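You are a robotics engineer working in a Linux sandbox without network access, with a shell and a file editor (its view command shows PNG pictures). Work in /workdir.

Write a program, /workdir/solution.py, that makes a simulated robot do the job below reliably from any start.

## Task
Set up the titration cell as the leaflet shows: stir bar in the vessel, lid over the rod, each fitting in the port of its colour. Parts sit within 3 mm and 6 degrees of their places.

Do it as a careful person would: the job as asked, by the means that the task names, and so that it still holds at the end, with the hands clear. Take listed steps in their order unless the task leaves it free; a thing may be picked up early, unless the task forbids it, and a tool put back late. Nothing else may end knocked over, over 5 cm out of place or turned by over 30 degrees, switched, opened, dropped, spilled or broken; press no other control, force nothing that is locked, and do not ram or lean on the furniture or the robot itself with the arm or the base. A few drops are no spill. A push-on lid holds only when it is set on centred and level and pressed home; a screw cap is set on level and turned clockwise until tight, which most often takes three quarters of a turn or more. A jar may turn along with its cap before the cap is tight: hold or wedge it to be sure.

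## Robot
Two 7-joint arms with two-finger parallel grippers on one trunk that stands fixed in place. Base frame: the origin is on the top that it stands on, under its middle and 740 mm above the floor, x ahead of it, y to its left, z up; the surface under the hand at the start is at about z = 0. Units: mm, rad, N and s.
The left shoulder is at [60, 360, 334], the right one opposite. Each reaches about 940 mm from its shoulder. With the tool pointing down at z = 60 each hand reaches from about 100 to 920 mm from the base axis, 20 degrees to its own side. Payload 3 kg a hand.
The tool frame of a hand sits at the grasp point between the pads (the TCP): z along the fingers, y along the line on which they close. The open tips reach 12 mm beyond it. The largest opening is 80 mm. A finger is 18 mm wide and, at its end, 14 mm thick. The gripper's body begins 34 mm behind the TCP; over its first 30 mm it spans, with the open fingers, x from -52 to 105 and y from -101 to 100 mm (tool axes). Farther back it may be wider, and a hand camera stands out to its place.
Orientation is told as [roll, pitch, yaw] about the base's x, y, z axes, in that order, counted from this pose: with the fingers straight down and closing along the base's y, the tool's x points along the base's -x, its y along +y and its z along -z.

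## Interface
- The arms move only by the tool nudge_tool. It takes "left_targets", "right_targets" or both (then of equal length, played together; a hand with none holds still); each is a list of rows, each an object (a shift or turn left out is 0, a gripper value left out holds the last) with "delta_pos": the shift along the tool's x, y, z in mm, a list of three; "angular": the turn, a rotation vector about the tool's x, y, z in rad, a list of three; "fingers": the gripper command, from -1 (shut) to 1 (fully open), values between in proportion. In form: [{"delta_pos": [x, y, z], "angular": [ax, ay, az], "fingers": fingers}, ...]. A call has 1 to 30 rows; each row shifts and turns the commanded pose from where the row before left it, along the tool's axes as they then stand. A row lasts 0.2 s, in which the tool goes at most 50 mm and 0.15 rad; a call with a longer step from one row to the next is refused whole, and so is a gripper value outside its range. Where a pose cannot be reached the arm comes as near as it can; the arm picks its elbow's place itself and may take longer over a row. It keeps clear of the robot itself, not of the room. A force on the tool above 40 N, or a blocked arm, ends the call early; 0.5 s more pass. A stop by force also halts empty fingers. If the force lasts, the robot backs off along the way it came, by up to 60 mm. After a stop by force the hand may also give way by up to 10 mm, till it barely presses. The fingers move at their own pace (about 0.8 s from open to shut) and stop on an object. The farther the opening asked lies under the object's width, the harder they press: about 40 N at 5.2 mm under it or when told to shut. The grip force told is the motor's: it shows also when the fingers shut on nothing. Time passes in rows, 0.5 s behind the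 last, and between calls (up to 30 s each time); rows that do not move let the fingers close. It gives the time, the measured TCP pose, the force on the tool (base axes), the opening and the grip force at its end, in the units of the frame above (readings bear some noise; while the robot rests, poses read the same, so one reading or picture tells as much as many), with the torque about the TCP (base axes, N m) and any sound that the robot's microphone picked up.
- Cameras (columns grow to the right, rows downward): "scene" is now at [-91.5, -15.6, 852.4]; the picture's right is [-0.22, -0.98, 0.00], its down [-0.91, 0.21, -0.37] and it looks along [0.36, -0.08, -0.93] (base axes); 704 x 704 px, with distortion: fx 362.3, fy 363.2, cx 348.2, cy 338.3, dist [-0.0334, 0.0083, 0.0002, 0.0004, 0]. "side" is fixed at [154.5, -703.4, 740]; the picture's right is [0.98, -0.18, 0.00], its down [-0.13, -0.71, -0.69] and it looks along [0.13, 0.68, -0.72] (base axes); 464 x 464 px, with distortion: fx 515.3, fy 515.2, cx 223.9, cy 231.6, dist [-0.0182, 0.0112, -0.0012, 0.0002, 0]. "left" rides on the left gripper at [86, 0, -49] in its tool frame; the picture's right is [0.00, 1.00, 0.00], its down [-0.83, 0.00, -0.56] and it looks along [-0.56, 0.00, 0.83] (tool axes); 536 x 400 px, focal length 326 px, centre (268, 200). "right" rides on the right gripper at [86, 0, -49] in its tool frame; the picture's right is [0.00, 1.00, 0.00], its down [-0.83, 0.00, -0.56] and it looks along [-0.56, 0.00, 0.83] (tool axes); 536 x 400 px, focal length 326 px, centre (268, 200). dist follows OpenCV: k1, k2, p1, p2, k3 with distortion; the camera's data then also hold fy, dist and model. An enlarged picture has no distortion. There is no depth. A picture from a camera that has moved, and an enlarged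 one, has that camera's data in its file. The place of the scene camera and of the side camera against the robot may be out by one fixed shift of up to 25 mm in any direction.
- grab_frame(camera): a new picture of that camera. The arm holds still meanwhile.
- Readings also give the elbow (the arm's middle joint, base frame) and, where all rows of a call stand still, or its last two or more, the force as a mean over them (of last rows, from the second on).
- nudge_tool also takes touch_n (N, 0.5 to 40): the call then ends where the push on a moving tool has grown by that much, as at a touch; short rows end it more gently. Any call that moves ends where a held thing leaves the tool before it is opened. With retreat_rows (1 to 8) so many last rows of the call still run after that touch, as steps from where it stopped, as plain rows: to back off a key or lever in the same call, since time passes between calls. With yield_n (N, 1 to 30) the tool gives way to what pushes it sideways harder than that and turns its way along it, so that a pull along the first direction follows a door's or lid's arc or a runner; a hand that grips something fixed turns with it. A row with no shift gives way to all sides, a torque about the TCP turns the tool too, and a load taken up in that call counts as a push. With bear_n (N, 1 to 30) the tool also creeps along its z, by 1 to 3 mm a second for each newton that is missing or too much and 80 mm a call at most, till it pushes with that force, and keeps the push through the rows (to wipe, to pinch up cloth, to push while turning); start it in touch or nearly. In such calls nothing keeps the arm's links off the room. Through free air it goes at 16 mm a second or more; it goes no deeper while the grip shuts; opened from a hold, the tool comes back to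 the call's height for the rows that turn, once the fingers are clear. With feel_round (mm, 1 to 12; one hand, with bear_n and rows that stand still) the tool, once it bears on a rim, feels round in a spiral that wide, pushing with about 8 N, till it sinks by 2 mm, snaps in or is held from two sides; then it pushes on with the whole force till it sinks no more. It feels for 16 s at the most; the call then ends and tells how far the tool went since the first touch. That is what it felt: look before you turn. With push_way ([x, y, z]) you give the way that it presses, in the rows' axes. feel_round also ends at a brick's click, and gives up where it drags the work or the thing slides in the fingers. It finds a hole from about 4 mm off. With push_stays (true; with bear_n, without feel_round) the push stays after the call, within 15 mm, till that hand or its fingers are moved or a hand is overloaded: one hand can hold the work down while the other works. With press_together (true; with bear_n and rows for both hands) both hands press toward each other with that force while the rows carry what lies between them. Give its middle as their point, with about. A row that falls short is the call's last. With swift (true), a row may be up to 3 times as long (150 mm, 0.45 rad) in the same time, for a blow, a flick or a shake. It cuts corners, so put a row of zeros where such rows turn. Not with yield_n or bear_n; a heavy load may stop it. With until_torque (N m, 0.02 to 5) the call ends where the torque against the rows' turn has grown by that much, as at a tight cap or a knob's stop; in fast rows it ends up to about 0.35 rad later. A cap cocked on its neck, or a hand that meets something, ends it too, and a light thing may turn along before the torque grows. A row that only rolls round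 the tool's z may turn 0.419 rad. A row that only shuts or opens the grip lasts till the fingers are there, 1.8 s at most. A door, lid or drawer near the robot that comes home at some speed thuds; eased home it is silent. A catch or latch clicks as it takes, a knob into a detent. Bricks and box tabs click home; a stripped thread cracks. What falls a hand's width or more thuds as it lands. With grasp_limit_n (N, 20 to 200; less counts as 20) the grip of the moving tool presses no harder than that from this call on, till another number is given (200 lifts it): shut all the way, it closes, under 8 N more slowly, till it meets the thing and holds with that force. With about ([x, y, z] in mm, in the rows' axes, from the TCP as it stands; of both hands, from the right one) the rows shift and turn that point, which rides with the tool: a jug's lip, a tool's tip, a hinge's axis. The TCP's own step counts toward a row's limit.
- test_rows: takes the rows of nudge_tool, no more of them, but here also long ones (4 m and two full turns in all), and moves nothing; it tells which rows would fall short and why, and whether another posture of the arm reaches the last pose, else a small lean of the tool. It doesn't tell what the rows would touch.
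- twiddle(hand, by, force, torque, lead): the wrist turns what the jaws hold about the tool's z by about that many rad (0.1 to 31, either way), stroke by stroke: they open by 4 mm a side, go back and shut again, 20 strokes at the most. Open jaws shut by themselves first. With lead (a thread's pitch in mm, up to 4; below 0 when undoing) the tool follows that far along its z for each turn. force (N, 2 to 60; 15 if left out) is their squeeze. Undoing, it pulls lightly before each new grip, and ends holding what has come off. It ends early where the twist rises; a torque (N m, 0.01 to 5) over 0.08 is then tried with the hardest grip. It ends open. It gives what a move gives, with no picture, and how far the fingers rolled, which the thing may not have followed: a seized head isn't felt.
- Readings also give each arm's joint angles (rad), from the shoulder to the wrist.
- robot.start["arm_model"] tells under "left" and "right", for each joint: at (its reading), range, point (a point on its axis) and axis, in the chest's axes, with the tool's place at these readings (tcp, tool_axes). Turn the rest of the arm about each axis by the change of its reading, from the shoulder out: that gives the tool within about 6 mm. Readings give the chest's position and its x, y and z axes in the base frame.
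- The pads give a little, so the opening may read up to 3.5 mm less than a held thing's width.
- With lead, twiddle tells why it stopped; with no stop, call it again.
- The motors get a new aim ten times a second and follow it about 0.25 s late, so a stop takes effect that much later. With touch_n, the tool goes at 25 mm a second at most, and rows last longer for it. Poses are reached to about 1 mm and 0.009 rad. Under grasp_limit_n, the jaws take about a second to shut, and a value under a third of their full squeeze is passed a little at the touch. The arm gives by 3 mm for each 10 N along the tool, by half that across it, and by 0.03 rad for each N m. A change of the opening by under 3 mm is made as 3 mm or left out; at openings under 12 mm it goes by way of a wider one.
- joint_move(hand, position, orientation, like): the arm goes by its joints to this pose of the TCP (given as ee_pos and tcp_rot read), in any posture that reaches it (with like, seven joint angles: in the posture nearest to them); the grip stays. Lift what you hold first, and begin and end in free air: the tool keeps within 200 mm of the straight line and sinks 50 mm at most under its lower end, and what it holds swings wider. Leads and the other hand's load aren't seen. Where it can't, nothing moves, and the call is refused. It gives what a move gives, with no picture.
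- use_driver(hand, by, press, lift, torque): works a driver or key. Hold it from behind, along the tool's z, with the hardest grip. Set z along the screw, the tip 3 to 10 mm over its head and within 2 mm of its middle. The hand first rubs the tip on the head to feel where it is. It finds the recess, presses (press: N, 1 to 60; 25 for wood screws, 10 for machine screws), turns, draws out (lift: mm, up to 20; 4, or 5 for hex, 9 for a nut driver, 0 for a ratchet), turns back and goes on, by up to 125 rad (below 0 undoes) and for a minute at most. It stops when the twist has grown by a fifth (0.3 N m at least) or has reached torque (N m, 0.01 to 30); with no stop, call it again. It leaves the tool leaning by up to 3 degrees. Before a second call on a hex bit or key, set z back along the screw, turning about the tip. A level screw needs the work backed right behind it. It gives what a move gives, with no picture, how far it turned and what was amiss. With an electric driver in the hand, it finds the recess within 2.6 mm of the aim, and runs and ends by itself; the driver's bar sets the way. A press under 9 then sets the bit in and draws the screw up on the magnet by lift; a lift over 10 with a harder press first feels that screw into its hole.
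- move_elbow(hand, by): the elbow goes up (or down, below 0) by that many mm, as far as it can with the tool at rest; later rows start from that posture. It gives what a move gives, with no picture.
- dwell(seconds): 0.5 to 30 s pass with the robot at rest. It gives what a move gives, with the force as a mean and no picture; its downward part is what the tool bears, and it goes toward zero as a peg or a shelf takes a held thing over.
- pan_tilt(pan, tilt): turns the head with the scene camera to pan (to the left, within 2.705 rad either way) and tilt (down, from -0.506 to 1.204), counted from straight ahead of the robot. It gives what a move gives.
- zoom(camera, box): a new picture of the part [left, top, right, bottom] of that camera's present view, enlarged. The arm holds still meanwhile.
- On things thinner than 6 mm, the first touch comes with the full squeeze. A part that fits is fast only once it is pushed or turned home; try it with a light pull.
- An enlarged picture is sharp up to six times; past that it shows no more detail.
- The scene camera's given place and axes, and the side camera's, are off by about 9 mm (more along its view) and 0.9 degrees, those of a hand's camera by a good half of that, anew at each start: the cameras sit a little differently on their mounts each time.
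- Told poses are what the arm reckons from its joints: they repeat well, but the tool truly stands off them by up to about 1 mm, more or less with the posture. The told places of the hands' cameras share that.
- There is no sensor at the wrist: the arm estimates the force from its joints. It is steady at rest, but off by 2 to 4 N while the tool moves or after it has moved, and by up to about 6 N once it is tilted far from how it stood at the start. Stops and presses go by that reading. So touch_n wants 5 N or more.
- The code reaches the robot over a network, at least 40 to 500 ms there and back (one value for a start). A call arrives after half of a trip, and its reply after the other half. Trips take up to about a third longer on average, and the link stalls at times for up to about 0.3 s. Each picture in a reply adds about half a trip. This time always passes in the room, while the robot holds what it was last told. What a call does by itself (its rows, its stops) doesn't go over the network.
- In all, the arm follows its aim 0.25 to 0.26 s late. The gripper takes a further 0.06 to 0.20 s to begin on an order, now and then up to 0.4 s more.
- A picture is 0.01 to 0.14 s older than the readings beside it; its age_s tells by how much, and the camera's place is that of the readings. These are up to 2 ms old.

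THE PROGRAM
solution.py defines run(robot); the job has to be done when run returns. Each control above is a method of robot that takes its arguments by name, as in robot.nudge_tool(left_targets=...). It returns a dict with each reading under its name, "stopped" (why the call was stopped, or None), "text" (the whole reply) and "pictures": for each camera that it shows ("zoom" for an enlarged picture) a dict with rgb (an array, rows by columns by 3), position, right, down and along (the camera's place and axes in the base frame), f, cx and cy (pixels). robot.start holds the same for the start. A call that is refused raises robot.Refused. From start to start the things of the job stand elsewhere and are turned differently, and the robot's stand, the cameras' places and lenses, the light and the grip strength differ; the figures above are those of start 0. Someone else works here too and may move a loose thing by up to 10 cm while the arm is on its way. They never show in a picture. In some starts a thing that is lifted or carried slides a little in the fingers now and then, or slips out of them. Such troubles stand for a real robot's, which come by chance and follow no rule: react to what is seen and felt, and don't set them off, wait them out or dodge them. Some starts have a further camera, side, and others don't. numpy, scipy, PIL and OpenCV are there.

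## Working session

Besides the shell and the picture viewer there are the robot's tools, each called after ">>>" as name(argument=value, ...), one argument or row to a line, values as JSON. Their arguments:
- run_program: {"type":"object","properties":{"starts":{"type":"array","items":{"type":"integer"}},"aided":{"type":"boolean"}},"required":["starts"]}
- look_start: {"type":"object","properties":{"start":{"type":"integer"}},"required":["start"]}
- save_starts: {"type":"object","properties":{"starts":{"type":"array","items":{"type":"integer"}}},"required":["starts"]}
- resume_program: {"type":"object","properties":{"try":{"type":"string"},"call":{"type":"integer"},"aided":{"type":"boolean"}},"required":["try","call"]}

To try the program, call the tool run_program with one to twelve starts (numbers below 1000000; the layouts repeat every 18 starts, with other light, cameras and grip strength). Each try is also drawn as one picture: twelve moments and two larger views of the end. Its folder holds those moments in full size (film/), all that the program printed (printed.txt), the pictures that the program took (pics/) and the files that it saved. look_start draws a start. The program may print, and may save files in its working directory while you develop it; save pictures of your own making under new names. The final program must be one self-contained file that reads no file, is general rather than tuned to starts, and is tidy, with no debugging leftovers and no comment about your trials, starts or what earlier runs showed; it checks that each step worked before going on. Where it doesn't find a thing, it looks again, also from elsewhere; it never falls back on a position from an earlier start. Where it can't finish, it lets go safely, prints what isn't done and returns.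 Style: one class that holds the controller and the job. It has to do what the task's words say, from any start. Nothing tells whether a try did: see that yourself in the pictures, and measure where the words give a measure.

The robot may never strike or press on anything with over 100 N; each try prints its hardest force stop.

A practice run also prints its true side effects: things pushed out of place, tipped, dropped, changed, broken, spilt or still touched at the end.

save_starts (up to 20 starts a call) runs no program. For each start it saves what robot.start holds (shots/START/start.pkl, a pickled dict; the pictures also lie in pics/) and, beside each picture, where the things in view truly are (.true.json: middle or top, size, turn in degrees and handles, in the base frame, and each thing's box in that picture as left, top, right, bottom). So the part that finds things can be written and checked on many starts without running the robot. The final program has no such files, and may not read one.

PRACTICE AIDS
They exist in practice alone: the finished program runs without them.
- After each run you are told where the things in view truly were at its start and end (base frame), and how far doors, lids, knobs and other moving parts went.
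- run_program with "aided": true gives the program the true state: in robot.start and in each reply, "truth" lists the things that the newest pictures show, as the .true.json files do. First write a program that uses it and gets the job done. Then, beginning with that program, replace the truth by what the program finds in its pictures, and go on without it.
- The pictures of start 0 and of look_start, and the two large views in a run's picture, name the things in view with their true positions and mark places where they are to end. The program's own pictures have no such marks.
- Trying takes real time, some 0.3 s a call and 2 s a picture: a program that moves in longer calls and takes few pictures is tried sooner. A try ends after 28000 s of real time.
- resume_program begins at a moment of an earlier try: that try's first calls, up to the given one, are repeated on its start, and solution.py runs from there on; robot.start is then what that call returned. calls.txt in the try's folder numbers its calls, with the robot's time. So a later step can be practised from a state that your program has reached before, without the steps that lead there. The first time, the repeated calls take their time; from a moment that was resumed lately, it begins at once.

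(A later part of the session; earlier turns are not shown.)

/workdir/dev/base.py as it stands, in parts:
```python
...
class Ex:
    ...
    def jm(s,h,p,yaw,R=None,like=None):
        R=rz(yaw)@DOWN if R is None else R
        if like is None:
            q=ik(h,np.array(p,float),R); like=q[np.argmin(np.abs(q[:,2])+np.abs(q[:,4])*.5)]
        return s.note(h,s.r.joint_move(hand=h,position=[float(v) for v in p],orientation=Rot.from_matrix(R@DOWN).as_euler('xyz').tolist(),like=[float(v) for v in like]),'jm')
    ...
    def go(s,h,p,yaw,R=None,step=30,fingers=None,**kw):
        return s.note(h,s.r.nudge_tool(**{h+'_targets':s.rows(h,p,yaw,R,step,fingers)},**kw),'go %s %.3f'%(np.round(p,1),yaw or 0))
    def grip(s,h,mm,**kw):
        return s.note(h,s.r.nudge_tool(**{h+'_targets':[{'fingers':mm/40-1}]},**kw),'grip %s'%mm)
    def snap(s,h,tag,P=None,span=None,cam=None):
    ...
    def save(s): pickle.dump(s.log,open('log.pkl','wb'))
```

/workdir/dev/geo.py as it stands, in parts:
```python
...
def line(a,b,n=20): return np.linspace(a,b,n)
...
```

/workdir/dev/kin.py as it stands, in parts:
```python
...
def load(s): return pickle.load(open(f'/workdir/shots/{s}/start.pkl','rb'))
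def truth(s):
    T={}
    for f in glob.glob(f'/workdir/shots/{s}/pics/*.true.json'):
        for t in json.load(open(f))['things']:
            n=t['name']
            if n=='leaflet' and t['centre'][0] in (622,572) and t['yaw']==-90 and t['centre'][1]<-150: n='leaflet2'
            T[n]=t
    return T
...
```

```bash
mkdir -p /workdir/src; cd /workdir; cat > src/a_head.py <<'EOF'
"""Sets up the titration cell in the order of its leaflet. Lengths are in mm, angles in rad."""
import itertools
from collections import namedtuple

import cv2
import numpy as np
from scipy.ndimage import gaussian_filter1d
from scipy.sparse.csgraph import dijkstra
from scipy.spatial.transform import Rotation

UP = np.array([0.0, 0.0, 1.0])
DOWN = np.diag([-1.0, 1.0, -1.0])
HANDS = ("left", "right")
MIRROR = {"left": -1, "right": 1}
LOW = np.array([-2.862, -1.728, -2.862, 0.105, -2.862, -0.576, -3.648])
HIGH = np.array([2.862, 1.728, 2.862, 3.037, 2.862, 3.124, 2.077])
PARKED = np.array([0.0, -0.55, 0.0, 2.2, 0.0, 1.49, 0.0])
LENS = np.array([86.0, 0.0, -49.0])
SIGHT = np.array([-0.562, 0.0, 0.827])
CRUISE = 200

# Balls (x, y, z, radius) that cover each link, in the frames that links() returns.
LINK_BALLS = [np.array(balls, float) for balls in (
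    [(0, -65, 0, 62), (0, 65, 0, 62)],
    [(0, 0, 100, 65), (0, 0, 170, 65), (25, 0, 245, 65), (82, -50, 316, 60), (82, 50, 316, 60)],
    [(-60, 0, 70, 65), (-82, 0, 130, 62), (-82, 0, 195, 62)],
    [(0, side * y, z, 52) for side in (-1, 1) for y, z in ((45, -130), (65, -65), (65, 0))],
    [(0, 0, 0, 55), (-88, 0, -35, 55), (-88, 0, 15, 55), (-88, 0, 65, 66)],
)]
PALM_BALLS = np.array(
    [(x, y, -44, 10) for x in np.linspace(-42, 42, 5) for y in np.linspace(-91, 91, 9)]
    + [(x, y, z, 20) for x in (-32, 32) for y in np.linspace(-81, 81, 6) for z in (-62, -88)]
    + [(x, y, z, 12) for x in (60, 77, 94) for y in (-28, 0, 28) for z in (-46, -70)])

Pose = namedtuple("Pose", "p R")
# An upright box with rounded corners whose x faces lean inward by `taper` for each mm of height.
Solid = namedtuple("Solid", "pose half radius top taper", defaults=[0.0])
# A vertical way between a working pose and the posture `above` it.
Approach = namedtuple("Approach", "cost hand pose above")


def rz(a):
    c, s, o = np.cos(a), np.sin(a), np.zeros(np.shape(a))
    return np.stack([c, -s, o, s, c, o, o, o, o + 1], -1).reshape(np.shape(a) + (3, 3))


def ry(a):
    c, s, o = np.cos(a), np.sin(a), np.zeros(np.shape(a))
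    return np.stack([c, o, s, o, o + 1, o, -s, o, c], -1).reshape(np.shape(a) + (3, 3))


def turn(vector):
    return Rotation.from_rotvec(vector).as_matrix()


def turn_of(R):
    return Rotation.from_matrix(R).as_rotvec()


def upright(x, y, z=0.0, yaw=0.0):
    return Pose(np.array([x, y, z], float), rz(yaw))


def yaw_of(pose):
    return np.arctan2(pose.R[1, 0], pose.R[0, 0])


def chain(a, b):
    return Pose(a.p + a.R @ b.p, a.R @ b.R)


def inverse(a):
    return Pose(-a.R.T @ a.p, a.R.T)


def raised(pose, height):
    return Pose(pose.p + height * UP, pose.R)


def apart(a, b):
    return np.hypot(*(a.p - b.p)[:2])


class Setback(Exception):
    """A step did not work and may be tried again."""

EOF
cat > src/b_motion.py <<'EOF'

    # ---------------------------------------------------------------- kinematics

    @staticmethod
    def links(hand, q):
        """Poses of shoulder, upper arm, elbow, forearm, wrist and tool for each row of joint angles."""
        s = MIRROR[hand]
        q = np.atleast_2d(q) * [s, 1, s, 1, s, 1, s]
        R1 = rz(q[:, 0])
        R3 = R1 @ ry(q[:, 1]) @ rz(q[:, 2])
        R4 = R3 @ ry(q[:, 3])
        R5 = R4 @ rz(q[:, 4])
        R6 = R5 @ ry(q[:, 5])
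        shoulder = np.tile([60.0, -360.0 * s, 334.0], (len(q), 1))
        elbow = shoulder + R3 @ [82.5, 0, 316]
        wrist = elbow + R4 @ [-82.5, 0, 384]
        return [Pose(shoulder, R1), Pose(shoulder, R3), Pose(elbow, R4), Pose(wrist, R5), Pose(wrist, R6),
                Pose(wrist + R6 @ [-88, 0, 207], R6 @ rz(q[:, 6]))]

    def tool_at(self, hand, q):
        tool = self.links(hand, q)[-1]
        return Pose(tool.p[0], tool.R[0])

    @staticmethod
    def postures(hand, pose):
        """Joint angles that reach the pose, sampled over the last joint."""
        s = MIRROR[hand]
        q7 = np.arange(LOW[6], HIGH[6], 0.03)
        R6 = pose.R @ rz(-s * q7)
        reach = pose.p - R6 @ [-88, 0, 207] - [60, -360 * s, 334]
        upper, fore = np.hypot(82.5, 316), np.hypot(82.5, 384)
        found = []
        with np.errstate(invalid="ignore", divide="ignore"):
            q4 = np.arccos(((reach ** 2).sum(1) - upper ** 2 - fore ** 2) / (2 * upper * fore))
            q4 += np.arctan2(82.5, 316) + np.arctan2(82.5, 384)
            v4 = ry(-q4) @ [82.5, 0, 316] + [-82.5, 0, 384]
            v6 = np.einsum("nji,nj->ni", R6, reach)
            roll = np.arcsin(-v6[:, 1] / v4[:, 0])
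            for q5 in (roll, np.sign(roll) * np.pi - roll):
                q6 = np.arctan2(v4[:, 0] * np.cos(q5), v4[:, 2]) - np.arctan2(v6[:, 0], v6[:, 2])
                q6 = (q6 + 1.5) % (2 * np.pi) - 1.5
                R3 = R6 @ ry(-q6) @ rz(-q5) @ ry(-q4)
                for g in (1, -1):
                    q1 = np.arctan2(g * R3[:, 1, 2], g * R3[:, 0, 2])
                    q2 = g * np.arccos(np.clip(R3[:, 2, 2], -1, 1))
                    q3 = np.arctan2(g * R3[:, 2, 1], -g * R3[:, 2, 0])
                    found.append(np.stack([s * q1, q2, s * q3, q4, s * q5, q6, q7], 1))
        q = np.concatenate(found)
        return q[((q > LOW + 0.05) & (q < HIGH - 0.05)).all(1)]

    def follow(self, hand, q, pose):
        """The posture with the least joint motion from q to a nearby pose, or None."""
        s = MIRROR[hand]
        for _ in range(5):
            l1, l3, l4, l5, l6, tool = (Pose(link.p[0], link.R[0]) for link in self.links(hand, q))
            error = np.r_[(pose.p - tool.p) / 300, turn_of(pose.R @ tool.R.T)]
            if np.abs(error).max() < 1e-3:
                return q if ((q > LOW + 0.03) & (q < HIGH - 0.03)).all() else None
            axes = np.array([s * UP, l1.R[:, 1], s * l3.R[:, 2], l4.R[:, 1], s * l5.R[:, 2], l6.R[:, 1],
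                             s * tool.R[:, 2]])
            levers = tool.p - np.array([l1.p, l1.p, l1.p, l4.p, l5.p, l5.p, tool.p])
            J = np.c_[np.cross(axes, levers) / 300, axes].T
            q = q + J.T @ np.linalg.solve(J @ J.T + 1e-4 * np.eye(6), error)
        return None

    # ---------------------------------------------------------------- clearances

    @staticmethod
    def placed(frame, balls):
        centres = frame.p[:, None] + balls[:, :3] @ frame.R.transpose(0, 2, 1)
        return np.concatenate([centres, np.broadcast_to(balls[:, 3:], centres.shape[:2] + (1,))], -1)

    @staticmethod
    def gap_to_solids(balls, solids):
        gap = np.full(len(balls), 1000.0)
        for solid in solids:
            local = (balls[..., :3] - solid.pose.p) @ solid.pose.R
            u = np.abs(local[..., 0]) - solid.half[0] + solid.taper * np.minimum(local[..., 2], solid.top)
            u, v = u / np.hypot(1, solid.taper), np.abs(local[..., 1]) - solid.half[1]
            side = np.hypot(np.maximum(u, 0), np.maximum(v, 0)) + np.minimum(np.maximum(u, v), 0) - solid.radius
            top = local[..., 2] - solid.top
            away = np.hypot(np.maximum(side, 0), np.maximum(top, 0)) + np.minimum(np.maximum(side, top), 0)
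            gap = np.minimum(gap, (away - balls[..., 3]).min(1))
        return gap

    @staticmethod
    def gap_to_balls(a, b):
        square = ((a[..., :3] ** 2).sum(-1)[..., None] + (b[..., :3] ** 2).sum(-1)[:, None]
                  - 2 * a[..., :3] @ b[..., :3].transpose(0, 2, 1))
        return (np.sqrt(np.maximum(square, 0)) - a[..., 3:] - b[:, None, :, 3]).min((1, 2))

    def gap_to_walls(self, balls):
        return ((self.walls - balls[..., :2]).min(-1) - balls[..., 3]).min(1)

    def tip_balls(self, opening, load=None):
        """The fingers at this opening and what they hold, in the tool frame."""
        fingers = np.array([(0, side * (opening / 2 + y), z, r) for side in (-1, 1)
                            for y, z, r in ((6, 4, 9), (9, -10, 11), (13, -24, 13))])
        if load is None:
            return fingers
        balls = np.array(PARTS[load.name].balls, float)
        return np.r_[fingers, np.c_[load.pose.p + balls[:, :3] @ load.pose.R.T, balls[:, 3]]]

    def arm_balls(self, hand, q):
        frames = self.links(hand, q)
        return [self.placed(frame, balls) for frame, balls in zip(frames, LINK_BALLS + [PALM_BALLS])], frames[-1]

    def robot_solids(self):
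        solids = [Solid(upright(-200, 0), (215, 16), 12, 900, 0.22)]
        for y in (-360, 360):
            solids += [Solid(upright(20, y), (38, 10), 74, 140), Solid(upright(60, y), (0, 0), 64, 334)]
        return solids

    def hand_gaps(self, tool, tips, skip=None):
        """Clearance of the hand from the room and from the robot's fixed parts. The fingers may near `skip`."""
        palm, ends = self.placed(tool, PALM_BALLS), self.placed(tool, tips)
        both = np.concatenate([palm, ends], 1)
        room = np.min([self.gap_to_solids(palm, self.solids()), self.gap_to_solids(ends, self.solids(skip)),
                       self.gap_to_walls(both), (palm[..., 2] - palm[..., 3]).min(1)], 0)
        return room, self.gap_to_solids(both, self.robot_solids()), both

    def gaps(self, hand, q, tips, skip=None):
        """For each posture: clearance from the room, clearance from the robot, height of the hand's lowest point."""
        parts, tool = self.arm_balls(hand, q)
        room, own, whole_hand = self.hand_gaps(tool, tips, skip)
        arm, outer = np.concatenate(parts[1:5], 1), np.concatenate(parts[3:5] + [whole_hand], 1)
        other = HANDS[hand == "left"]
        other_parts, other_tool = self.arm_balls(other, self.joints(other))
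        other_arm = np.concatenate(other_parts[:5] + [self.placed(other_tool, np.array(
            [(20, y, -55, 85) for y in (-40, 40)]))], 1)
        room = np.min([room, self.gap_to_solids(arm, self.solids()) - 10, self.gap_to_walls(arm) - 10,
                       (arm[..., 2] - arm[..., 3]).min(1) - 40], 0)
        own = np.min([own, self.gap_to_solids(np.concatenate(parts[3:5], 1), self.robot_solids()),
                      self.gap_to_solids(arm, self.robot_solids()[:1]),
                      self.gap_to_balls(outer, np.concatenate([parts[0], parts[1][:, :2]], 1)) + 12,
                      self.gap_to_balls(np.concatenate([arm, whole_hand], 1), other_arm)], 0)
        return room, own, (whole_hand[..., 2] - whole_hand[..., 3]).min(1)

    # ---------------------------------------------------------------- planning

    @staticmethod
    def crowding(room, own):
        """Cost of small clearances, infinite where they are too small."""
        cost = 3 * np.clip(1 - room / 30, 0, None) ** 2 + 4 * np.clip((42 - own) / 20, 0, None) ** 2
        return np.where((room < 2) | (own < 10), np.inf, cost)

    def approach(self, hand, pose, tips, skip=None, lift=0):
        """The best way to bring the tool down to the pose from at least `lift` above it, or None."""
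        if any(h == hand and np.linalg.norm(pose.p - no.p) < 15 and np.linalg.norm(pose.R - no.R) < 0.15
               for h, no in self.refused):
            return None
        if np.isinf(self.crowding(*self.hand_gaps(Pose(pose.p[None], pose.R[None]), tips, skip)[:2])):
            return None
        q = self.postures(hand, pose)
        margin = np.minimum(q - LOW, HIGH - q)
        cost = (q ** 2) @ [0.05, 0, 0.4, 0, 0.25, 0, 0] + (np.clip(0.35 - margin, 0, None) ** 2).sum(1) * 12
        cost += 3 * np.clip(1.1 - q[:, 3], 0, None)
        order = np.argsort(cost)
        order = order[::len(order) // 40 + 1]
        if not len(order):
            return None
        room, own, lowest = self.gaps(hand, q[order], tips, skip)
        cost = cost[order] + self.crowding(room, own)
        heights = np.arange(20, max(lift, CRUISE - lowest[0]) + 20, 20)
        for i in np.argsort(cost)[:3]:
            if np.isinf(cost[i]):
                break
            way = [q[order[i]]]
            for height in heights:
                step = self.follow(hand, way[-1], raised(pose, height))
                if step is None or np.abs(step - way[-1]).max() > 0.35:
                    break
                way.append(step)
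            crowded = self.crowding(*self.gaps(hand, np.array(way), tips, skip)[:2])
            free = np.argmax(np.r_[crowded > crowded[0] + 2, True]) - 1
            if 20 * free >= lift:
                return Approach(cost[i] + crowded[free] + 0.3 * (len(heights) - free), hand, pose, way[free])
        return None

    def route(self, hand, goal):
        """Postures between which the arm can move in straight joint motions to the goal."""
        tips = self.tip_balls(self.reading[hand + "_opening"], self.load[hand])
        start = self.joints(hand)
        room, own, lowest = self.gaps(hand, np.array([start, goal]), tips)

        def clear(q, ends):
            near = [np.clip(1.3 - 2 * np.abs(q - end).max(1), 0, 1) for end in (start, goal)]
            need = [usual - np.maximum(*(n * max(0, usual - have + slack) for n, have in zip(near, at_ends)))
                    for usual, at_ends, slack in ((25, room, 3), (36, own, 3), (ends, lowest, 8))]
            return (np.array(self.gaps(hand, q, tips)) > need).all(0)

        floor = CRUISE - 12
        for count in (0, 40, 120, 300):
            blend = self.random.random((count, 1))
            nodes = start + blend * (goal - start)
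            nodes[:, 1:6] += self.random.random((count, 1)) * 0.8 * (PARKED - nodes)[:, 1:6]
            nodes = np.clip(nodes + self.random.normal(size=(count, 7)) * 0.6 * self.random.random((count, 1)),
                            LOW + 0.1, HIGH - 0.1)
            nodes = np.r_[[start, goal], nodes[clear(nodes, floor)] if count else nodes]
            cost = np.linalg.norm(nodes[:, None] - nodes, axis=-1) + 0.4
            checked = set()
            for _ in range(150):
                length, before = dijkstra(cost, indices=0, return_predecessors=True)
                if np.isinf(length[1]):
                    break
                path = [1]
                while path[0]:
                    path.insert(0, before[path[0]])
                for a, b in zip(path, path[1:]):
                    if (a, b) not in checked:
                        if not clear(np.linspace(nodes[a], nodes[b], int(cost[a, b] / 0.05)), floor).all():
                            cost[a, b] = cost[b, a] = np.inf
                            break
                        checked.add((a, b))
                else:
                    return nodes[path]
        raise Setback(f"the {hand} arm finds no free way")

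    # ---------------------------------------------------------------- moving

    def joints(self, hand):
        return np.array(self.reading[hand + "_joint angles"], float)

    def measured(self, hand):
        return Pose(np.array(self.reading[hand + "_ee_pos"], float),
                    Rotation.from_euler("xyz", self.reading[hand + "_tcp_rot"]).as_matrix() @ DOWN)

    def travel(self, hand, goal):
        """Moves the arm through free air to a posture."""
        if np.abs(goal - self.joints(hand)).max() < 0.02:
            return
        nodes = list(self.route(hand, goal))
        while len(nodes) > 1:
            path = self.links(hand, np.linspace(nodes[0], nodes[1], 11))[-1].p
            bow = np.linalg.norm(path - np.linspace(path[0], path[-1], 11), axis=1).max()
            if bow > 120 or path[:, 2].min() < path[[0, -1], 2].min() - 30:
                nodes.insert(1, (nodes[0] + nodes[1]) / 2)
                continue
            nodes.pop(0)
            pose = self.tool_at(hand, nodes[0])
            try:
                self.reading = self.robot.joint_move(
                    hand=hand, position=pose.p.tolist(), like=nodes[0].tolist(),
                    orientation=Rotation.from_matrix(pose.R @ DOWN).as_euler("xyz").tolist())
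            except self.robot.Refused:
                raise Setback(f"the {hand} arm refuses a move") from None
            self.aim[hand] = pose
            if self.reading["stopped"]:
                self.aim[hand] = self.measured(hand)
                raise Setback(f"the {hand} arm was stopped on its way")

    def rows(self, hand, pose, step):
        start = self.aim[hand]
        shift, spin = pose.p - start.p, turn_of(start.R.T @ pose.R)
        n = int(np.clip(np.ceil(max(np.linalg.norm(shift) / step, np.linalg.norm(spin) / 0.1)), 1, 30))
        return [{"delta_pos": (shift / n @ start.R @ turn(spin * i / n)).tolist(), "angular": (spin / n).tolist()}
                for i in range(n)]

    def slide(self, hand, pose, step=25, **guard):
        """Moves the tool in a straight line. Tells whether it got there without being stopped."""
        start = self.aim[hand]
        self.reading = self.robot.nudge_tool(**{hand + "_targets": self.rows(hand, pose, step)}, **guard)
        now, stopped = self.measured(hand), self.reading["stopped"]
        if stopped and "row's line" in stopped:
            way = pose.p - start.p
            part = np.clip((now.p - start.p) @ way / (way @ way + 1e-9), 0, 1)
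            self.aim[hand] = Pose(start.p + part * way, start.R @ turn(part * turn_of(start.R.T @ pose.R)))
        else:
            self.aim[hand] = now if stopped else pose
        return not stopped

    def set_fingers(self, hand, opening):
        self.reading = self.robot.nudge_tool(**{hand + "_targets": [{"fingers": min(opening / 40 - 1, 1.0)}]})
        return self.reading[hand + "_opening"]

    def park(self, hand):
        self.travel(hand, PARKED)
EOF
cat > dev/e6.py <<'EOF'
def run(robot):
    e=Ex(robot); L='left'
    T={t['name']:t for t in robot.start['truth']}
    def note(h,r,tag): e.last=r; return r
    e.note=note
    sy=np.radians(T['cell stand']['yaw']); S=np.array(T['cell stand']['centre'])+rz(sy)@[0,-12.5,0]; rod=S+rz(sy)@[0,57,0]; rod[2]=0
    e.go('right',[450,-400,400],0)
    yaw=0.; R=rz(yaw)@DOWN
    e.jm(L,rod+[0,0,250],yaw); e.grip(L,10)
    for x,y in ((-48,0),(-40,0),(-33,0),(-26,0),(-48,25),(-40,25),(-40,50),(-33,50),(-26,50),(-33,85),(-26,85),(-18,85),(-26,-85),(-40,-40),(26,85),(33,85),(33,50),(42,50),(42,30),(60,0),(60,30),(80,0),(80,28),(80,45),(98,0),(98,28)):
        p=rod-R@[x,y,0]
        e.go(L,p+[0,0,125],yaw); e.go(L,p+[0,0,108],yaw); r=e.go(L,p+[0,0,72],yaw,step=3,touch_n=6)
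        print(x,y,'touch' if r['stopped'] else 'free',round(139-r['left_ee_pos'][2],1)); e.go(L,p+[0,0,125],yaw)
    e.jm(L,[400,200,330],0.); e.snap(L,'hand',[400,200,400],300,cam='scene'); e.snap(L,'hand',[400,200,400],300,cam='side')
    e.go(L,[400,200,330],1.5); e.snap(L,'hand',[400,200,400],300,cam='scene'); e.snap(L,'hand',[400,200,400],300,cam='side')
    e.save()
EOF
cat dev/base.py dev/e6.py > solution.py
```

```text
(no output)
```

>>> run_program(
  starts=[11],
  aided=true,
)

```text
start 11: the program ran to its end; ended at 155 s after 113 calls; force stops 0; side effects: none; picture: runs/011_start11/film.png
truly, at the start (base frame, mm): cell stand middle [247.0, 62.0, 70.0], turned -78.0 degrees; titration vessel middle [404.0, 79.0, 43.0], turned -171.0 degrees; long stir bar middle [430.0, 201.0, 5.0], turned -114.0 degrees; cell lid middle [388.0, 365.0, 19.0], turned 168.0 degrees; electrode sleeve middle [291.0, -74.0, 98.0], turned -60.0 degrees; glass electrode middle [372.0, -212.0, 79.0], turned -60.0 degrees; dosing tip middle [331.0, -143.0, 81.0], turned -60.0 degrees; temperature probe middle [352.0, -177.0, 83.0], turned -60.0 degrees; drying tube middle [392.0, -246.0, 117.0], turned -60.0 degrees; port stopper middle [311.0, -108.0, 107.0], turned -60.0 degrees; leaflet middle [606.0, 3.0, 133.0], turned -86.0 degrees; leaflet middle [622.0, -590.0, 133.0], turned -90.0 degrees; keeper disc middle [418.0, -425.0, 12.0], turned -90.0 degrees
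truly, at the end (base frame, mm): cell stand middle [250.0, 66.0, 70.0], turned -82.0 degrees; titration vessel middle [405.0, 79.0, 43.0], turned -170.0 degrees; long stir bar middle [430.0, 201.0, 5.0], turned -114.0 degrees; cell lid middle [388.0, 365.0, 19.0], turned 168.0 degrees; electrode sleeve middle [292.0, -74.0, 98.0], turned -60.0 degrees; glass electrode middle [372.0, -212.0, 79.0], turned -60.0 degrees; dosing tip middle [331.0, -143.0, 81.0], turned -60.0 degrees; temperature probe middle [352.0, -177.0, 83.0], turned -60.0 degrees; drying tube middle [392.0, -246.0, 117.0], turned -60.0 degrees; port stopper middle [311.0, -108.0, 107.0], turned -60.0 degrees; leaflet middle [606.0, 3.0, 133.0], turned -86.0 degrees; keeper disc middle [418.0, -425.0, 12.0], turned -90.0 degrees; leaflet middle [622.0, -590.0, 133.0], turned -90.0 degrees; slotted carrier middle [273.0, -425.0, 18.0], turned -90.0 degrees; fitting holder middle [342.0, -160.0, 49.0], turned -60.0 degrees
-48 0 touch 45.0
-40 0 touch 45.1
-33 0 touch 45.1
-26 0 touch 46.3
-48 25 free 67.0
-40 25 free 67.2
-40 50 free 67.3
-33 50 free 67.2
-26 50 free 67.5
-33 85 free 66.8
-26 85 free 67.0
-18 85 touch 38.3
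-26 -85 free 66.5
-40 -40 free 66.4
26 85 touch 38.9
33 85 touch 39.3
33 50 free 67.1
42 50 free 67.4
42 30 free 67.5
60 0 free 67.5
60 30 free 66.3
80 0 touch 41.8
80 28 touch 41.7
80 45 free 67.2
98 0 touch 41.8
98 28 touch 41.6
```

```bash
cd /workdir; python3 - <<'EOF'
s=open('src/a_head.py').read()
a=s.index("PALM_BALLS"); b=s.index("Pose = namedtuple")
s=s[:a]+'''PALM_BALLS = np.array(
    [(x, y, -44, 10) for x in (-16, 0, 16) for y in np.linspace(-91, 91, 13)]
    + [(0, y, z, 30) for y in np.linspace(-71, 71, 6) for z in (-68, -90)]
    + [(-41, 0, -56, 11), (-39, 0, -76, 13), (-28, 0, -56, 11), (48, 0, -88, 20), (78, 0, -90, 22)]
    + [(x, y, z, 12) for x in (80, 94) for y in (-26, 0, 26) for z in (-52, -72)])

'''+s[b:]
s=s.replace('''Approach = namedtuple("Approach", "cost hand pose above")
''','''Approach = namedtuple("Approach", "cost hand pose q above")
Load = namedtuple("Load", "name pose")
# In a part's own frame: where it belongs on the stand, how low the finger tips take it, its width there,
# how far it reaches into its seat, balls that cover it and its top; for a fitting also its slot in the holder.
Part = namedtuple("Part", "seat tips width depth balls top slot", defaults=[None])
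''')
s=s.replace('''class Setback''','''def fitting(slot, port, tips, width, depth, top, rest=121):
    seat = upright(25 * np.cos(np.radians(port)), 25 * np.sin(np.radians(port)), rest)
    return Part(seat, tips, width, depth, [(0, 0, z, 8) for z in np.arange(8 - depth, top - 7, 12)], top, slot)


PARTS = {
    "vessel": Part(upright(0, 0, 24), 58, 71, 15,
                   [(*(rz(a) @ [22, 0, z]), 15) for a in np.arange(0, 6.2, 0.785) for z in (15, 45)], 85),
    "stir bar": Part(upright(0, 0, 99), -2.7, 9, 16, [(-9, 0, 0, 6), (9, 0, 0, 6)], 5),
    "lid": Part(upright(0, 0, 102), 21, 12, 32,
                [(*(rz(a) @ [31, 0, 10]), 10) for a in np.arange(0, 6.2, 0.52)] + [(0, 58, 12, 13)], 37),
    "sleeve": fitting(-100, 90, 1.5, 21, 12, 12),
    "stopper": fitting(-60, 306, 22, 14.5, 19, 38),
    "temperature probe": fitting(20, 18, 23, 14, 79, 50),
    "dosing tip": fitting(-20, 162, 22.5, 14, 79, 46),
    "drying tube": fitting(100, 234, 35, 15, 18, 56),
    "electrode": fitting(60, 90, 23, 15, 85, 48, rest=133),
}
FITTINGS = [name for name, part in PARTS.items() if part.slot is not None]


class Setback''')
s+='''
class TitrationCell:
    """Finds the parts with the cameras, plans the arms' moves and assembles the cell."""

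    def __init__(self, robot):
        self.robot = robot
        self.reading = robot.start
        self.random = np.random.default_rng(0)
        self.aim = {hand: self.measured(hand) for hand in HANDS}
        self.load = dict.fromkeys(HANDS)
        self.mount = {camera: np.zeros(6) for camera in HANDS + ("scene",)}
        self.walls = np.array([660.0, 520.0])
        self.leaflets = [upright(600, y) for y in (-420, 0, 420)]
        self.at = {}
        self.loose = set()
        self.done = []
        self.refused = []
'''
open('src/a_head.py','w').write(s)
s=open('src/b_motion.py').read()
s=s.replace('''        fingers = np.array([(0, side * (opening / 2 + y), z, r) for side in (-1, 1)
                            for y, z, r in ((6, 4, 9), (9, -10, 11), (13, -24, 13))])''','''        fingers = np.array([(x, side * (opening / 2 + y), z, r) for side in (-1, 1) for x in (-3, 3)
                            for y, z, r in ((7, 5, 7), (8, -5, 8), (14, -15, 8), (19, -26, 9))])''')
s=s.replace('''    def hand_gaps(self, tool, tips, skip=None):''','''    def slot(self, name):
        return chain(self.at["holder"], upright(PARTS[name].slot, 0, 98))

    def seat(self, name):
        if name in FITTINGS:
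            return chain(raised(self.at["lid"], -PARTS["lid"].seat.p[2]), PARTS[name].seat)
        return chain(self.at["stand"], PARTS[name].seat)

    def whereabouts(self, name):
        """Where a thing was last seen or put, or None."""
        if any(load and load.name == name for load in self.load.values()):
            return None
        if name in FITTINGS and name in self.done:
            return self.seat(name)
        if name in FITTINGS and name not in self.loose:
            return self.slot(name) if "holder" in self.at else None
        return self.at.get(name)

    def solids(self, skip=()):
        solids = [Solid(pose, (97, 210), 8, 270, 0.364) for pose in self.leaflets]
        for name, shapes in SHAPES.items():
            pose = self.whereabouts(name)
            if pose is None or name in skip:
                continue
            if pose.R[2, 2] < 0.9:
                solids.append(Solid(upright(*pose.p[:2]), (0, 0), 60, 2 * pose.p[2] + 5))
            else:
                solids += [solid._replace(pose=chain(pose, solid.pose)) for solid in shapes]
        return solids

    def hand_gaps(self, tool, tips, skip=()):''')
s=s.replace("def gaps(self, hand, q, tips, skip=None):","def gaps(self, hand, q, tips, skip=(), other_q=PARKED):")
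s=s.replace("self.arm_balls(other, self.joints(other))","self.arm_balls(other, other_q)")
s=s.replace("tips, skip=None, lift=0","tips, skip=(), lift=0")
s=s.replace("hand, pose, way[free])","hand, pose, way[0], way[free])")
s=s.replace('''        start = self.joints(hand)
        room, own, lowest = self.gaps(hand, np.array([start, goal]), tips)''','''        start, other_q = self.joints(hand), self.joints(HANDS[hand == "left"])
        room, own, lowest = self.gaps(hand, np.array([start, goal]), tips, other_q=other_q)''')
s=s.replace("def clear(q, ends):","def clear(q):").replace("(ends, lowest, 8)","(CRUISE - 12, lowest, 8)").replace("self.gaps(hand, q, tips)) > need","self.gaps(hand, q, tips, other_q=other_q)) > need").replace("        floor = CRUISE - 12\n","").replace("clear(nodes, floor)","clear(nodes)").replace("/ 0.05)), floor)","/ 0.05)))")
s=s.replace('''    def park(self, hand):
        self.travel(hand, PARKED)
''','''    def reach(self, hand, q):
        self.travel(HANDS[hand == "left"], PARKED)
        self.travel(hand, q)
''')
s=s.replace("cost = 3 * np.clip(1 - room / 30, 0, None) ** 2 + 4","cost = 2 * np.clip(1 - room / 30, 0, None) ** 2 + np.clip(7 - room, 0, None) + 4")
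open('src/b_motion.py','w').write(s)
s=open('src/a_head.py').read()
s=s.replace('''

class Setback''','''SHAPES = {
    "stand": [Solid(upright(0, 12.5), (60, 67.5), 0, 37), Solid(upright(0, 57), (0, 0), 5, 139)],
    "holder": [Solid(upright(0, 0, 0, np.pi / 2), (40, 125), 0, 98, 0.24)],
    "vessel": [Solid(upright(0, 0), (0, 0), 36, 85)],
    "lid": [Solid(upright(0, 0), (0, 0), 41, 19), Solid(upright(0, 50), (0, 0), 21, 19)],
    **{name: [Solid(upright(0, 0), (0, 0), PARTS[name].width / 2 + 0.5, PARTS[name].top)] for name in FITTINGS},
}


class Setback''',1)
open('src/a_head.py','w').write(s)
EOF
cat > src/c_plan.py <<'EOF'

    # ---------------------------------------------------------------- choosing grasps

    @staticmethod
    def grasps(name, tilt, skewed=False):
        """Tool poses in the part's frame, leaning by `tilt` about the line on which the fingers close."""
        yaws = np.arange(24) * np.pi / 12
        if name == "stir bar" and not skewed:
            yaws = [0, np.pi]
        tips = (PARTS[name].tips + 9 * abs(np.sin(tilt)) + 4 * np.cos(tilt)) * UP
        return [Pose(tips - 8 * R[:, 2], R) for R in (rz(yaw) @ ry(tilt) @ DOWN for yaw in yaws)]

    @staticmethod
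    def opening_for(name, grasp):
        if name == "stir bar":
            return 26 + 26 * abs(grasp.R[0, 1])
        return min(80, PARTS[name].width + (14 if name == "lid" else 12))

    @staticmethod
    def turned(name, pose, any_way=False):
        """The poses in which the part looks the same as in this one."""
        count = 24 if any_way else {"lid": 1, "stir bar": 2}.get(name, 24)
        return [Pose(pose.p, pose.R @ rz(2 * np.pi * i / count)) for i in range(count)]

    def ways_down(self, hand, name, grasp, goals, known):
        """Approaches that set the part, held by this grasp, at one of the goals; the best first."""
        tips = self.tip_balls(min(80, PARTS[name].width + 8))
        skip = {name, "lid", "holder"} | ({"vessel"} if name == "stir bar" else set())
        ways = []
        for goal in goals:
            pose = chain(goal, grasp)
            key = (hand, *np.round(np.r_[pose.p, 50 * pose.R[:, 0]] + 0.123))
            if key not in known:
                known[key] = self.approach(hand, pose, tips, skip, PARTS[name].depth + 25)
            ways.append(known[key])
        return sorted(filter(None, ways), key=lambda way: way.cost)

    def way_to_take(self, hand, name, pose, grasp):
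        return self.approach(hand, chain(pose, grasp), self.tip_balls(self.opening_for(name, grasp)),
                             {name, "holder"} if name in FITTINGS else {name}, max(60, PARTS[name].depth + 25))

    def direct_plan(self, name, pose, tilts):
        """The cheapest (cost, approach, grasp) that can both take the part from the pose and seat it."""
        plans, known = [], {}
        for tilt in tilts:
            if plans and min(plan[0] for plan in plans) < 6 + 6 * abs(tilt):
                break
            for hand, grasp in itertools.product(HANDS, self.grasps(name, tilt)):
                take = self.way_to_take(hand, name, pose, grasp)
                down = take and self.ways_down(hand, name, grasp, self.turned(name, self.seat(name)), known)
                if down:
                    effort = 0.15 * np.abs(take.above - self.joints(hand)).sum()
                    plans.append((take.cost + down[0].cost + effort + 6 * abs(tilt), take, grasp))
        return min(plans, key=lambda plan: plan[0], default=None)

    def free_spots(self, height):
        """Empty places on the table, the roomiest first."""
        spots = np.array([(x, y, 5.0, 0) for x in range(200, 480, 40) for y in range(-160, 620, 40)])[:, None]
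        others = [Solid(pose, (0, 0), 20, 50) for pose in self.at.values()]
        room = np.minimum.reduce([self.gap_to_solids(spots, self.solids() + others), self.gap_to_walls(spots) - 30,
                                  self.gap_to_solids(spots, self.robot_solids()) - 50])
        return [upright(*spots[i, 0, :2], height) for i in np.argsort(-room) if room[i] > 60]

    def relay_plan(self, name, pose):
        """An awkward grasp that only brings the part to a free spot: (cost, approach, grasp, spot)."""
        takes = []
        for tilt in TILTS:
            if takes and min(take[0] for take in takes) < 3 + 4 * abs(tilt):
                break
            for hand, grasp in itertools.product(HANDS, self.grasps(name, tilt, skewed=True)):
                skew = abs(np.sin(2 * yaw_of(grasp))) + abs(grasp.R[0, 1]) if name == "stir bar" else 0
                way = self.way_to_take(hand, name, pose, grasp)
                if way:
                    takes.append((way.cost + 4 * abs(tilt) + 2 * skew, way, grasp))
        for cost, way, grasp in sorted(takes, key=lambda take: take[0])[:3]:
            for spot in [s for s in self.free_spots(pose.p[2]) if apart(s, pose) > 60 and self.is_bare(s)][:8]:
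                if self.ways_down(way.hand, name, grasp, self.turned(name, spot, True), {}):
                    return cost, way, grasp, spot
        return None

    def plan(self, name):
        """How to take the part, and the free spot to bring it to if it cannot go straight to its seat."""
        pose = self.whereabouts(name)
        direct = self.direct_plan(name, pose, TILTS[:1] if name == "stir bar" else TILTS[:5])
        if name not in FITTINGS and (direct is None or direct[0] > 14):
            relay = self.relay_plan(name, pose)
            if relay and (direct is None or relay[0] + 10 < direct[0]):
                return relay[1:]
        if direct is None:
            raise Setback(f"no arm can take the {name}")
        return direct[1], direct[2], None

    def viewpoints(self, hands, point, distance, tilts=(0.0,)):
        """Approaches from which a hand's camera looks at the point, the best first."""
        ways = []
        for hand, tilt, yaw in itertools.product(hands, tilts, np.arange(12) * np.pi / 6):
            R = rz(yaw) @ ry(tilt) @ DOWN
            lens = point - distance * R @ SIGHT
            ray = np.c_[np.linspace(point + 0.15 * (lens - point), lens, 12), np.full(12, 25)][None]
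            if self.gap_to_solids(ray, self.robot_solids() + self.solids(SHAPES))[0] < 0:
                continue
            way = self.approach(hand, Pose(lens - R @ LENS, R), self.tip_balls(80))
            if way and way.cost < 8 and self.gap_to_balls(
                    ray, np.concatenate(self.arm_balls(hand, way.q)[0][:3], 1))[0] > 0:
                ways.append(way)
        return sorted(ways, key=lambda way: way.cost + 0.3 * np.abs(way.q - self.joints(way.hand)).sum())
EOF
sed -i 's/^CRUISE = 200/CRUISE = 200\nTILTS = (0.0, 0.25, -0.25, 0.5, -0.5, 0.75, -0.75)/' src/a_head.py
cat > dev/tw.py <<'EOF'
# truth helpers
TN={'cell stand':'stand','titration vessel':'vessel','long stir bar':'stir bar','cell lid':'lid','electrode sleeve':'sleeve','port stopper':'stopper','glass electrode':'electrode','fitting holder':'holder'}
def tname(t): return TN.get(t['name'],t['name'])
def tpose(t):
    n=tname(t); yaw=np.radians(t['yaw']); c=np.array(t['centre'],float); f=t['foot_top_z'][0]
    if n=='stand': c=c+rz(yaw)@[0,-12.5,0]
    if n=='lid': c=c+rz(yaw)@[0,-15,0]
    if n=='leaflet': yaw+=np.pi/2
    if n=='stir bar': f=f+5
    if n in FITTINGS: f=f+PARTS[n].depth
    return upright(c[0],c[1],f,yaw)
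EOF
cat > dev/p1.py <<'EOF'
import sys,time; sys.path.insert(0,'/workdir/dev')
import kin
exec(''.join(open('/workdir/'+f).read() for f in('src/a_head.py','src/b_motion.py','src/c_plan.py','dev/tw.py')))
np.set_printoptions(precision=2,suppress=True,linewidth=200)
class Rb: pass
for s in eval(sys.argv[1]):
    r=Rb(); r.start=dict(kin.load(s)); T={**kin.truth(s+18),**kin.truth(s)}; c=TitrationCell(r); c.is_bare=lambda s:True
    l2=T['leaflet2']['centre']; c.walls=np.array([l2[0]+108.,l2[1]+1240.])
    c.leaflets=[tpose(T['leaflet']),tpose(T['leaflet2'])]
    for t in T.values():
        if tname(t) in('stand','vessel','stir bar','lid','holder'): c.at[tname(t)]=tpose(t)
    print('start',s,c.walls,'stand',c.at['stand'].p[:2])
    def go(h,q):
        n=len(c.route(h,q)); c.reading[h+'_joint angles']=q; return n-1
    try: print('  park',go('left',PARKED),go('right',PARKED))
    except Setback as e: print('  ',e)
    for n in PARTS:
        t0=time.time()
        try:
          for k in range(2):
            way,g,spot=c.plan(n); h=way.hand; o=HANDS[h=='left']; k0=go(o,PARKED); k1=go(h,way.above); c.load[h]=Load(n,inverse(g)); c.reading[h+'_opening']=PARTS[n].width
            d=c.ways_down(h,n,g,c.turned(n,spot,True) if spot else c.turned(n,c.seat(n)),{})[0]
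            k2=go(h,d.above); c.load[h]=None
            print('  %-9.9s %s tilt %.2f take %.1f put %.1f legs %d %d %s %.1fs'%(n,h[0],np.arccos(-g.R[2,2]),way.cost,d.cost,k1,k2,'RELAY %s'%spot.p if spot else '',time.time()-t0))
            c.at[n]=chain(d.pose,inverse(g))
            if not spot: break
        except Setback as e: print('  ',n,'FAIL',e); c.load=dict.fromkeys(HANDS)
        c.done.append(n); c.at[n]=c.seat(n)
EOF
python3 dev/p1.py '[0,7]'
```

```text
start 0 [730. 550.] stand [236.93 -31.76]
  park 1 1
  vessel    l tilt 0.00 take 0.3 put 0.5 legs 1 2  2.0s
  stir bar  l tilt 0.25 take 2.4 put 0.0 legs 2 1 RELAY [400. 360.   5.] 1.7s
  stir bar  l tilt 0.00 take 0.3 put 5.3 legs 1 1  1.9s
  lid       r tilt 0.25 take 4.6 put 0.5 legs 1 2  1.3s
  sleeve    l tilt 0.00 take 1.0 put 0.7 legs 1 1  1.2s
  stopper   l tilt 0.00 take 1.3 put 0.1 legs 1 2  1.4s
  temperatu l tilt 0.25 take 1.6 put 0.7 legs 2 2  2.1s
  dosing ti l tilt 0.00 take 0.5 put 0.5 legs 1 2  1.6s
  drying tu l tilt 0.25 take 1.8 put 2.5 legs 1 3  1.7s
  electrode l tilt 0.25 take 0.8 put 4.8 legs 1 2  3.6s
start 7 [680. 600.] stand [306.69  59.57]
  park 1 1
   vessel FAIL the right arm finds no free way
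  stir bar  l tilt 0.00 take 1.3 put 5.4 legs 1 2  0.3s
  lid       r tilt 0.00 take 0.9 put 0.6 legs 2 1  5.2s
  sleeve    l tilt 0.00 take 0.5 put 0.8 legs 1 1  1.2s
  stopper   l tilt 0.00 take 0.1 put 0.0 legs 1 1  1.6s
  temperatu r tilt 0.00 take 1.2 put 0.8 legs 1 2  1.3s
  dosing ti l tilt 0.00 take 0.2 put 0.7 legs 1 2  2.0s
  drying tu r tilt 0.00 take 0.9 put 4.1 legs 1 2  1.1s
  electrode r tilt 0.00 take 1.1 put 2.8 legs 1 2  1.5s
```

```bash
cd /workdir; sed -i 's/"stir bar": Part(upright(0, 0, 99)/"stir bar": Part(upright(0, 0, 101)/' src/a_head.py; (python3 dev/p1.py 'range(0,9)' > /tmp/a.txt &  python3 dev/p1.py 'range(9,18)' > /tmp/b.txt; wait); cat /tmp/a.txt /tmp/b.txt | awk '/^start/||/FAIL/||/RELAY/||/free way/||(/tilt/&&!/tilt 0.00/)||/take ([4-9]|[1-9][0-9])\./||/put ([4-9]|[1-9][0-9])\./'
```

```text
start 0 [730. 550.] stand [236.93 -31.76]
  stir bar  l tilt 0.25 take 2.4 put 0.0 legs 2 1 RELAY [400. 360.   5.] 1.3s
  lid       r tilt 0.25 take 4.6 put 0.5 legs 1 2  1.1s
  temperatu l tilt 0.25 take 1.6 put 0.7 legs 2 2  2.1s
  drying tu l tilt 0.25 take 1.8 put 2.5 legs 1 3  2.0s
  electrode l tilt 0.25 take 0.8 put 4.8 legs 1 2  3.7s
start 9 [730. 950.] stand [403.84 372.16]
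  lid       l tilt 0.25 take 3.1 put 0.5 legs 2 2  2.7s
   sleeve FAIL the right arm finds no free way
  stopper   l tilt 0.25 take 4.0 put 0.0 legs 1 2  2.9s
  temperatu l tilt 0.25 take 2.7 put 0.7 legs 1 2  2.0s
  dosing ti l tilt 0.50 take 1.1 put 1.0 legs 1 2  6.6s
  drying tu l tilt 0.00 take 1.6 put 4.5 legs 1 2  1.1s
  electrode l tilt 0.25 take 1.0 put 5.7 legs 1 2  2.9sTraceback (most recent call last):
  File "/workdir/dev/p1.py", line 8, in <module>
    l2=T['leaflet2']['centre']; c.walls=np.array([l2[0]+108.,l2[1]+1240.])
       ~^^^^^^^^^^^^
KeyError: 'leaflet2'
Traceback (most recent call last):
  File "/workdir/dev/p1.py", line 8, in <module>
    l2=T['leaflet2']['centre']; c.walls=np.array([l2[0]+108.,l2[1]+1240.])
       ~^^^^^^^^^^^^
KeyError: 'leaflet2'
```

```bash
cd /workdir; cat > dev/t1.py <<'EOF'
import sys; sys.path.insert(0,'/workdir/dev')
import json,glob
for s in range(18):
    L=set(); K=set()
    for k in (s,s+18):
        for f in glob.glob(f'/workdir/shots/{k}/pics/*.true.json'):
            for t in json.load(open(f))['things']:
                if t['name']=='leaflet': L.add((t['centre'][0],t['centre'][1],t['yaw']))
                if t['name']=='keeper disc': K.add(tuple(t['centre'][:2]))
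    print(s,sorted(L),K)
EOF
python3 dev/t1.py
```

```text
0 [(580.0, -74.0, -87.0), (622.0, -690.0, -90.0)] {(418.0, -525.0)}
1 [(613.0, 223.0, -88.0)] {(418.0, -225.0)}
2 [(599.0, -128.0, -91.0)] {(418.0, -525.0)}
3 [(618.0, 78.0, -92.0), (621.0, -590.0, -90.0), (622.0, -590.0, -90.0)] {(418.0, -425.0)}
4 [(619.0, 394.0, -91.0)] {(418.0, -125.0)}
5 [(622.0, -50.0, -90.0)] {(418.0, -525.0)}
6 [(582.0, -35.0, -95.0)] {(418.0, -425.0)}
7 [(565.0, -38.0, -92.0), (572.0, -640.0, -90.0)] {(368.0, -475.0)}
8 [(593.0, 116.0, -84.0), (622.0, -590.0, -90.0)] {(418.0, -425.0)}
9 [(622.0, -290.0, -90.0), (622.0, 350.0, -90.0)] {(418.0, -125.0)}
10 [(620.0, 94.0, -90.0)] set()
11 [(606.0, 3.0, -86.0), (622.0, -590.0, -90.0)] {(418.0, -425.0)}
12 [(615.0, 149.0, -90.0), (622.0, -490.0, -90.0)] {(418.0, -325.0)}
13 [(603.0, 83.0, -89.0), (622.0, -640.0, -90.0)] {(418.0, -475.0)}
14 [(622.0, 150.0, -90.0)] {(418.0, -325.0)}
15 [(622.0, -390.0, -90.0), (622.0, 250.0, -90.0)] {(418.0, -225.0)}
16 [(518.0, -104.0, -96.0)] set()
17 [(596.0, 51.0, -88.0), (622.0, -590.0, -90.0)] {(418.0, -425.0)}
```

```bash
cd /workdir; cat >> dev/tw.py <<'EOF'
KEEP={0:(418,-525),1:(418,-225),2:(418,-525),3:(418,-425),4:(418,-125),5:(418,-525),6:(418,-425),7:(368,-475),8:(418,-425),9:(418,-125),10:(418,-425),11:(418,-425),12:(418,-325),13:(418,-475),14:(418,-325),15:(418,-225),16:(368,-475),17:(418,-425)}
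LEAF={0:(580,-74,-87),1:(613,223,-88),2:(599,-128,-91),3:(618,78,-92),4:(619,394,-91),5:(622,-50,-90),6:(582,-35,-95),7:(565,-38,-92),8:(593,116,-84),9:(622,350,-90),10:(620,94,-90),11:(606,3,-86),12:(615,149,-90),13:(603,83,-89),14:(622,150,-90),15:(622,250,-90),16:(518,-104,-96),17:(596,51,-88)}
def room_of(s):
    k=KEEP[s%18]; l=LEAF[s%18]
    return np.array([k[0]+312.,k[1]+1075.]),[upright(l[0],l[1],0,np.radians(l[2]+90)),upright(k[0]+204,k[1]-165)]
EOF
python3 - <<'EOF'
s=open('/workdir/dev/p1.py').read()
a=s.index("    l2=T["); b=s.index("    for t in T.values()")
s=s[:a]+"    c.walls,c.leaflets=room_of(s)\n"+s[b:]
s=s.replace("        n=len(c.route(h,q)); c.reading","""        try: n=len(c.route(h,q))
        except Setback:
            a=c.joints(h); print(a,q,c.tool_at(h,a).p,c.tool_at(h,q).p,c.load[h] and c.load[h].name,np.array(c.gaps(h,np.array([a,q]),c.tip_balls(c.reading[h+'_opening'],c.load[h])))); raise
        c.reading""")
open('/workdir/dev/p1.py','w').write(s)
EOF
(python3 dev/p1.py 'range(0,9)' > /tmp/a.txt &  python3 dev/p1.py 'range(9,18)' > /tmp/b.txt; wait); cat /tmp/a.txt /tmp/b.txt | awk '/^start/||/FAIL/||/RELAY/||/^ ?\[/||/free way/||(/tilt/&&!/tilt 0.00/)||/take ([4-9]|[1-9][0-9])\./||/put ([6-9]|[1-9][0-9])\./'
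```

```text
start 0 [730. 550.] stand [236.93 -31.76]
  stir bar  l tilt 0.25 take 2.4 put 0.0 legs 2 1 RELAY [400. 360.   5.] 1.3s
  lid       r tilt 0.25 take 4.6 put 0.5 legs 1 2  1.2s
  temperatu l tilt 0.25 take 1.6 put 0.7 legs 2 2  2.4s
  drying tu l tilt 0.25 take 1.8 put 2.5 legs 1 3  2.5s
  electrode l tilt 0.25 take 0.8 put 4.8 legs 1 2  5.4s
start 1 [730. 850.] stand [391.29 318.44]
[ 0.68  0.57  0.72  1.74 -0.16  0.9  -1.21] [ 1.19  0.79 -0.03  1.37 -0.26  0.9   1.34] [203.71 299.01 231.85] [389.16 318.2  155.85] vessel [[149.76  14.99]
 [ 50.22  41.96]
 [160.    83.99]]
   vessel FAIL the right arm finds no free way
  lid       l tilt 0.25 take 0.7 put 1.4 legs 1 2  1.3s
start 9 [730. 950.] stand [403.84 372.16]
  lid       l tilt 0.25 take 3.1 put 0.5 legs 2 2  1.8s
[ 0.   -0.55  0.    2.2   0.    1.49  0.  ] [1.08 0.6  0.18 1.55 0.21 1.4  0.61] [ 442.82 -360.    491.52] [215.2  239.33 194.35] None [[211.41  58.65]
 [235.4   38.37]
 [479.51 181.52]]
   sleeve FAIL the right arm finds no free way
  stopper   l tilt 0.25 take 4.0 put 0.0 legs 1 2  2.8s
  temperatu l tilt 0.25 take 2.7 put 0.7 legs 1 2  1.9s
  dosing ti l tilt 0.50 take 1.1 put 1.0 legs 1 2  6.2s
  electrode l tilt 0.25 take 1.0 put 5.7 legs 1 2  3.4s
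start 10 [730. 650.] stand [230.06 159.93]
  stir bar  l tilt 0.25 take 0.1 put 0.0 legs 1 1 RELAY [360. -40.   5.] 2.1s
  lid       r tilt 0.50 take 0.5 put 0.9 legs 1 2  1.5s
  stopper   r tilt 0.00 take 6.5 put 0.1 legs 1 1  1.3s
  temperatu r tilt 0.25 take 2.5 put 1.0 legs 1 1  1.6s
  dosing ti l tilt 0.25 take 0.2 put 1.0 legs 1 1  2.9s
  drying tu l tilt 0.25 take 0.1 put 3.3 legs 2 2  1.9s
  electrode l tilt 0.25 take 0.2 put 4.9 legs 1 1  1.9s
start 11 [730. 650.] stand [234.77  59.4 ]
  stir bar  l tilt 0.00 take 0.0 put 2.5 legs 1 2 RELAY [280. 480.   5.] 4.5s
  stir bar  l tilt 0.00 take 2.5 put 0.0 legs 1 3 RELAY [440. 520.   5.] 7.6s
start 12 [730. 750.] stand [400.48   5.14]
  stir bar  l tilt 0.00 take 0.5 put 2.5 legs 1 2 RELAY [320. 560.   5.] 1.2sTraceback (most recent call last):
  File "/workdir/dev/p1.py", line 23, in <module>
    way,g,spot=c.plan(n); h=way.hand; o=HANDS[h=='left']; k0=go(o,PARKED); k1=go(h,way.above); c.load[h]=Load(n,inverse(g)); c.reading[h+'_opening']=PARTS[n].width
               ~~~~~~^^^
  File "<string>", line 528, in plan
  File "<string>", line 493, in direct_plan
  File "<string>", line 483, in way_to_take
  File "<string>", line 75, in chain
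AttributeError: 'NoneType' object has no attribute 'p'
Traceback (most recent call last):
  File "/workdir/dev/p1.py", line 23, in <module>
    way,g,spot=c.plan(n); h=way.hand; o=HANDS[h=='left']; k0=go(o,PARKED); k1=go(h,way.above); c.load[h]=Load(n,inverse(g)); c.reading[h+'_opening']=PARTS[n].width
               ~~~~~~^^^
  File "<string>", line 528, in plan
  File "<string>", line 493, in direct_plan
  File "<string>", line 483, in way_to_take
  File "<string>", line 75, in chain
AttributeError: 'NoneType' object has no attribute 'p'
```

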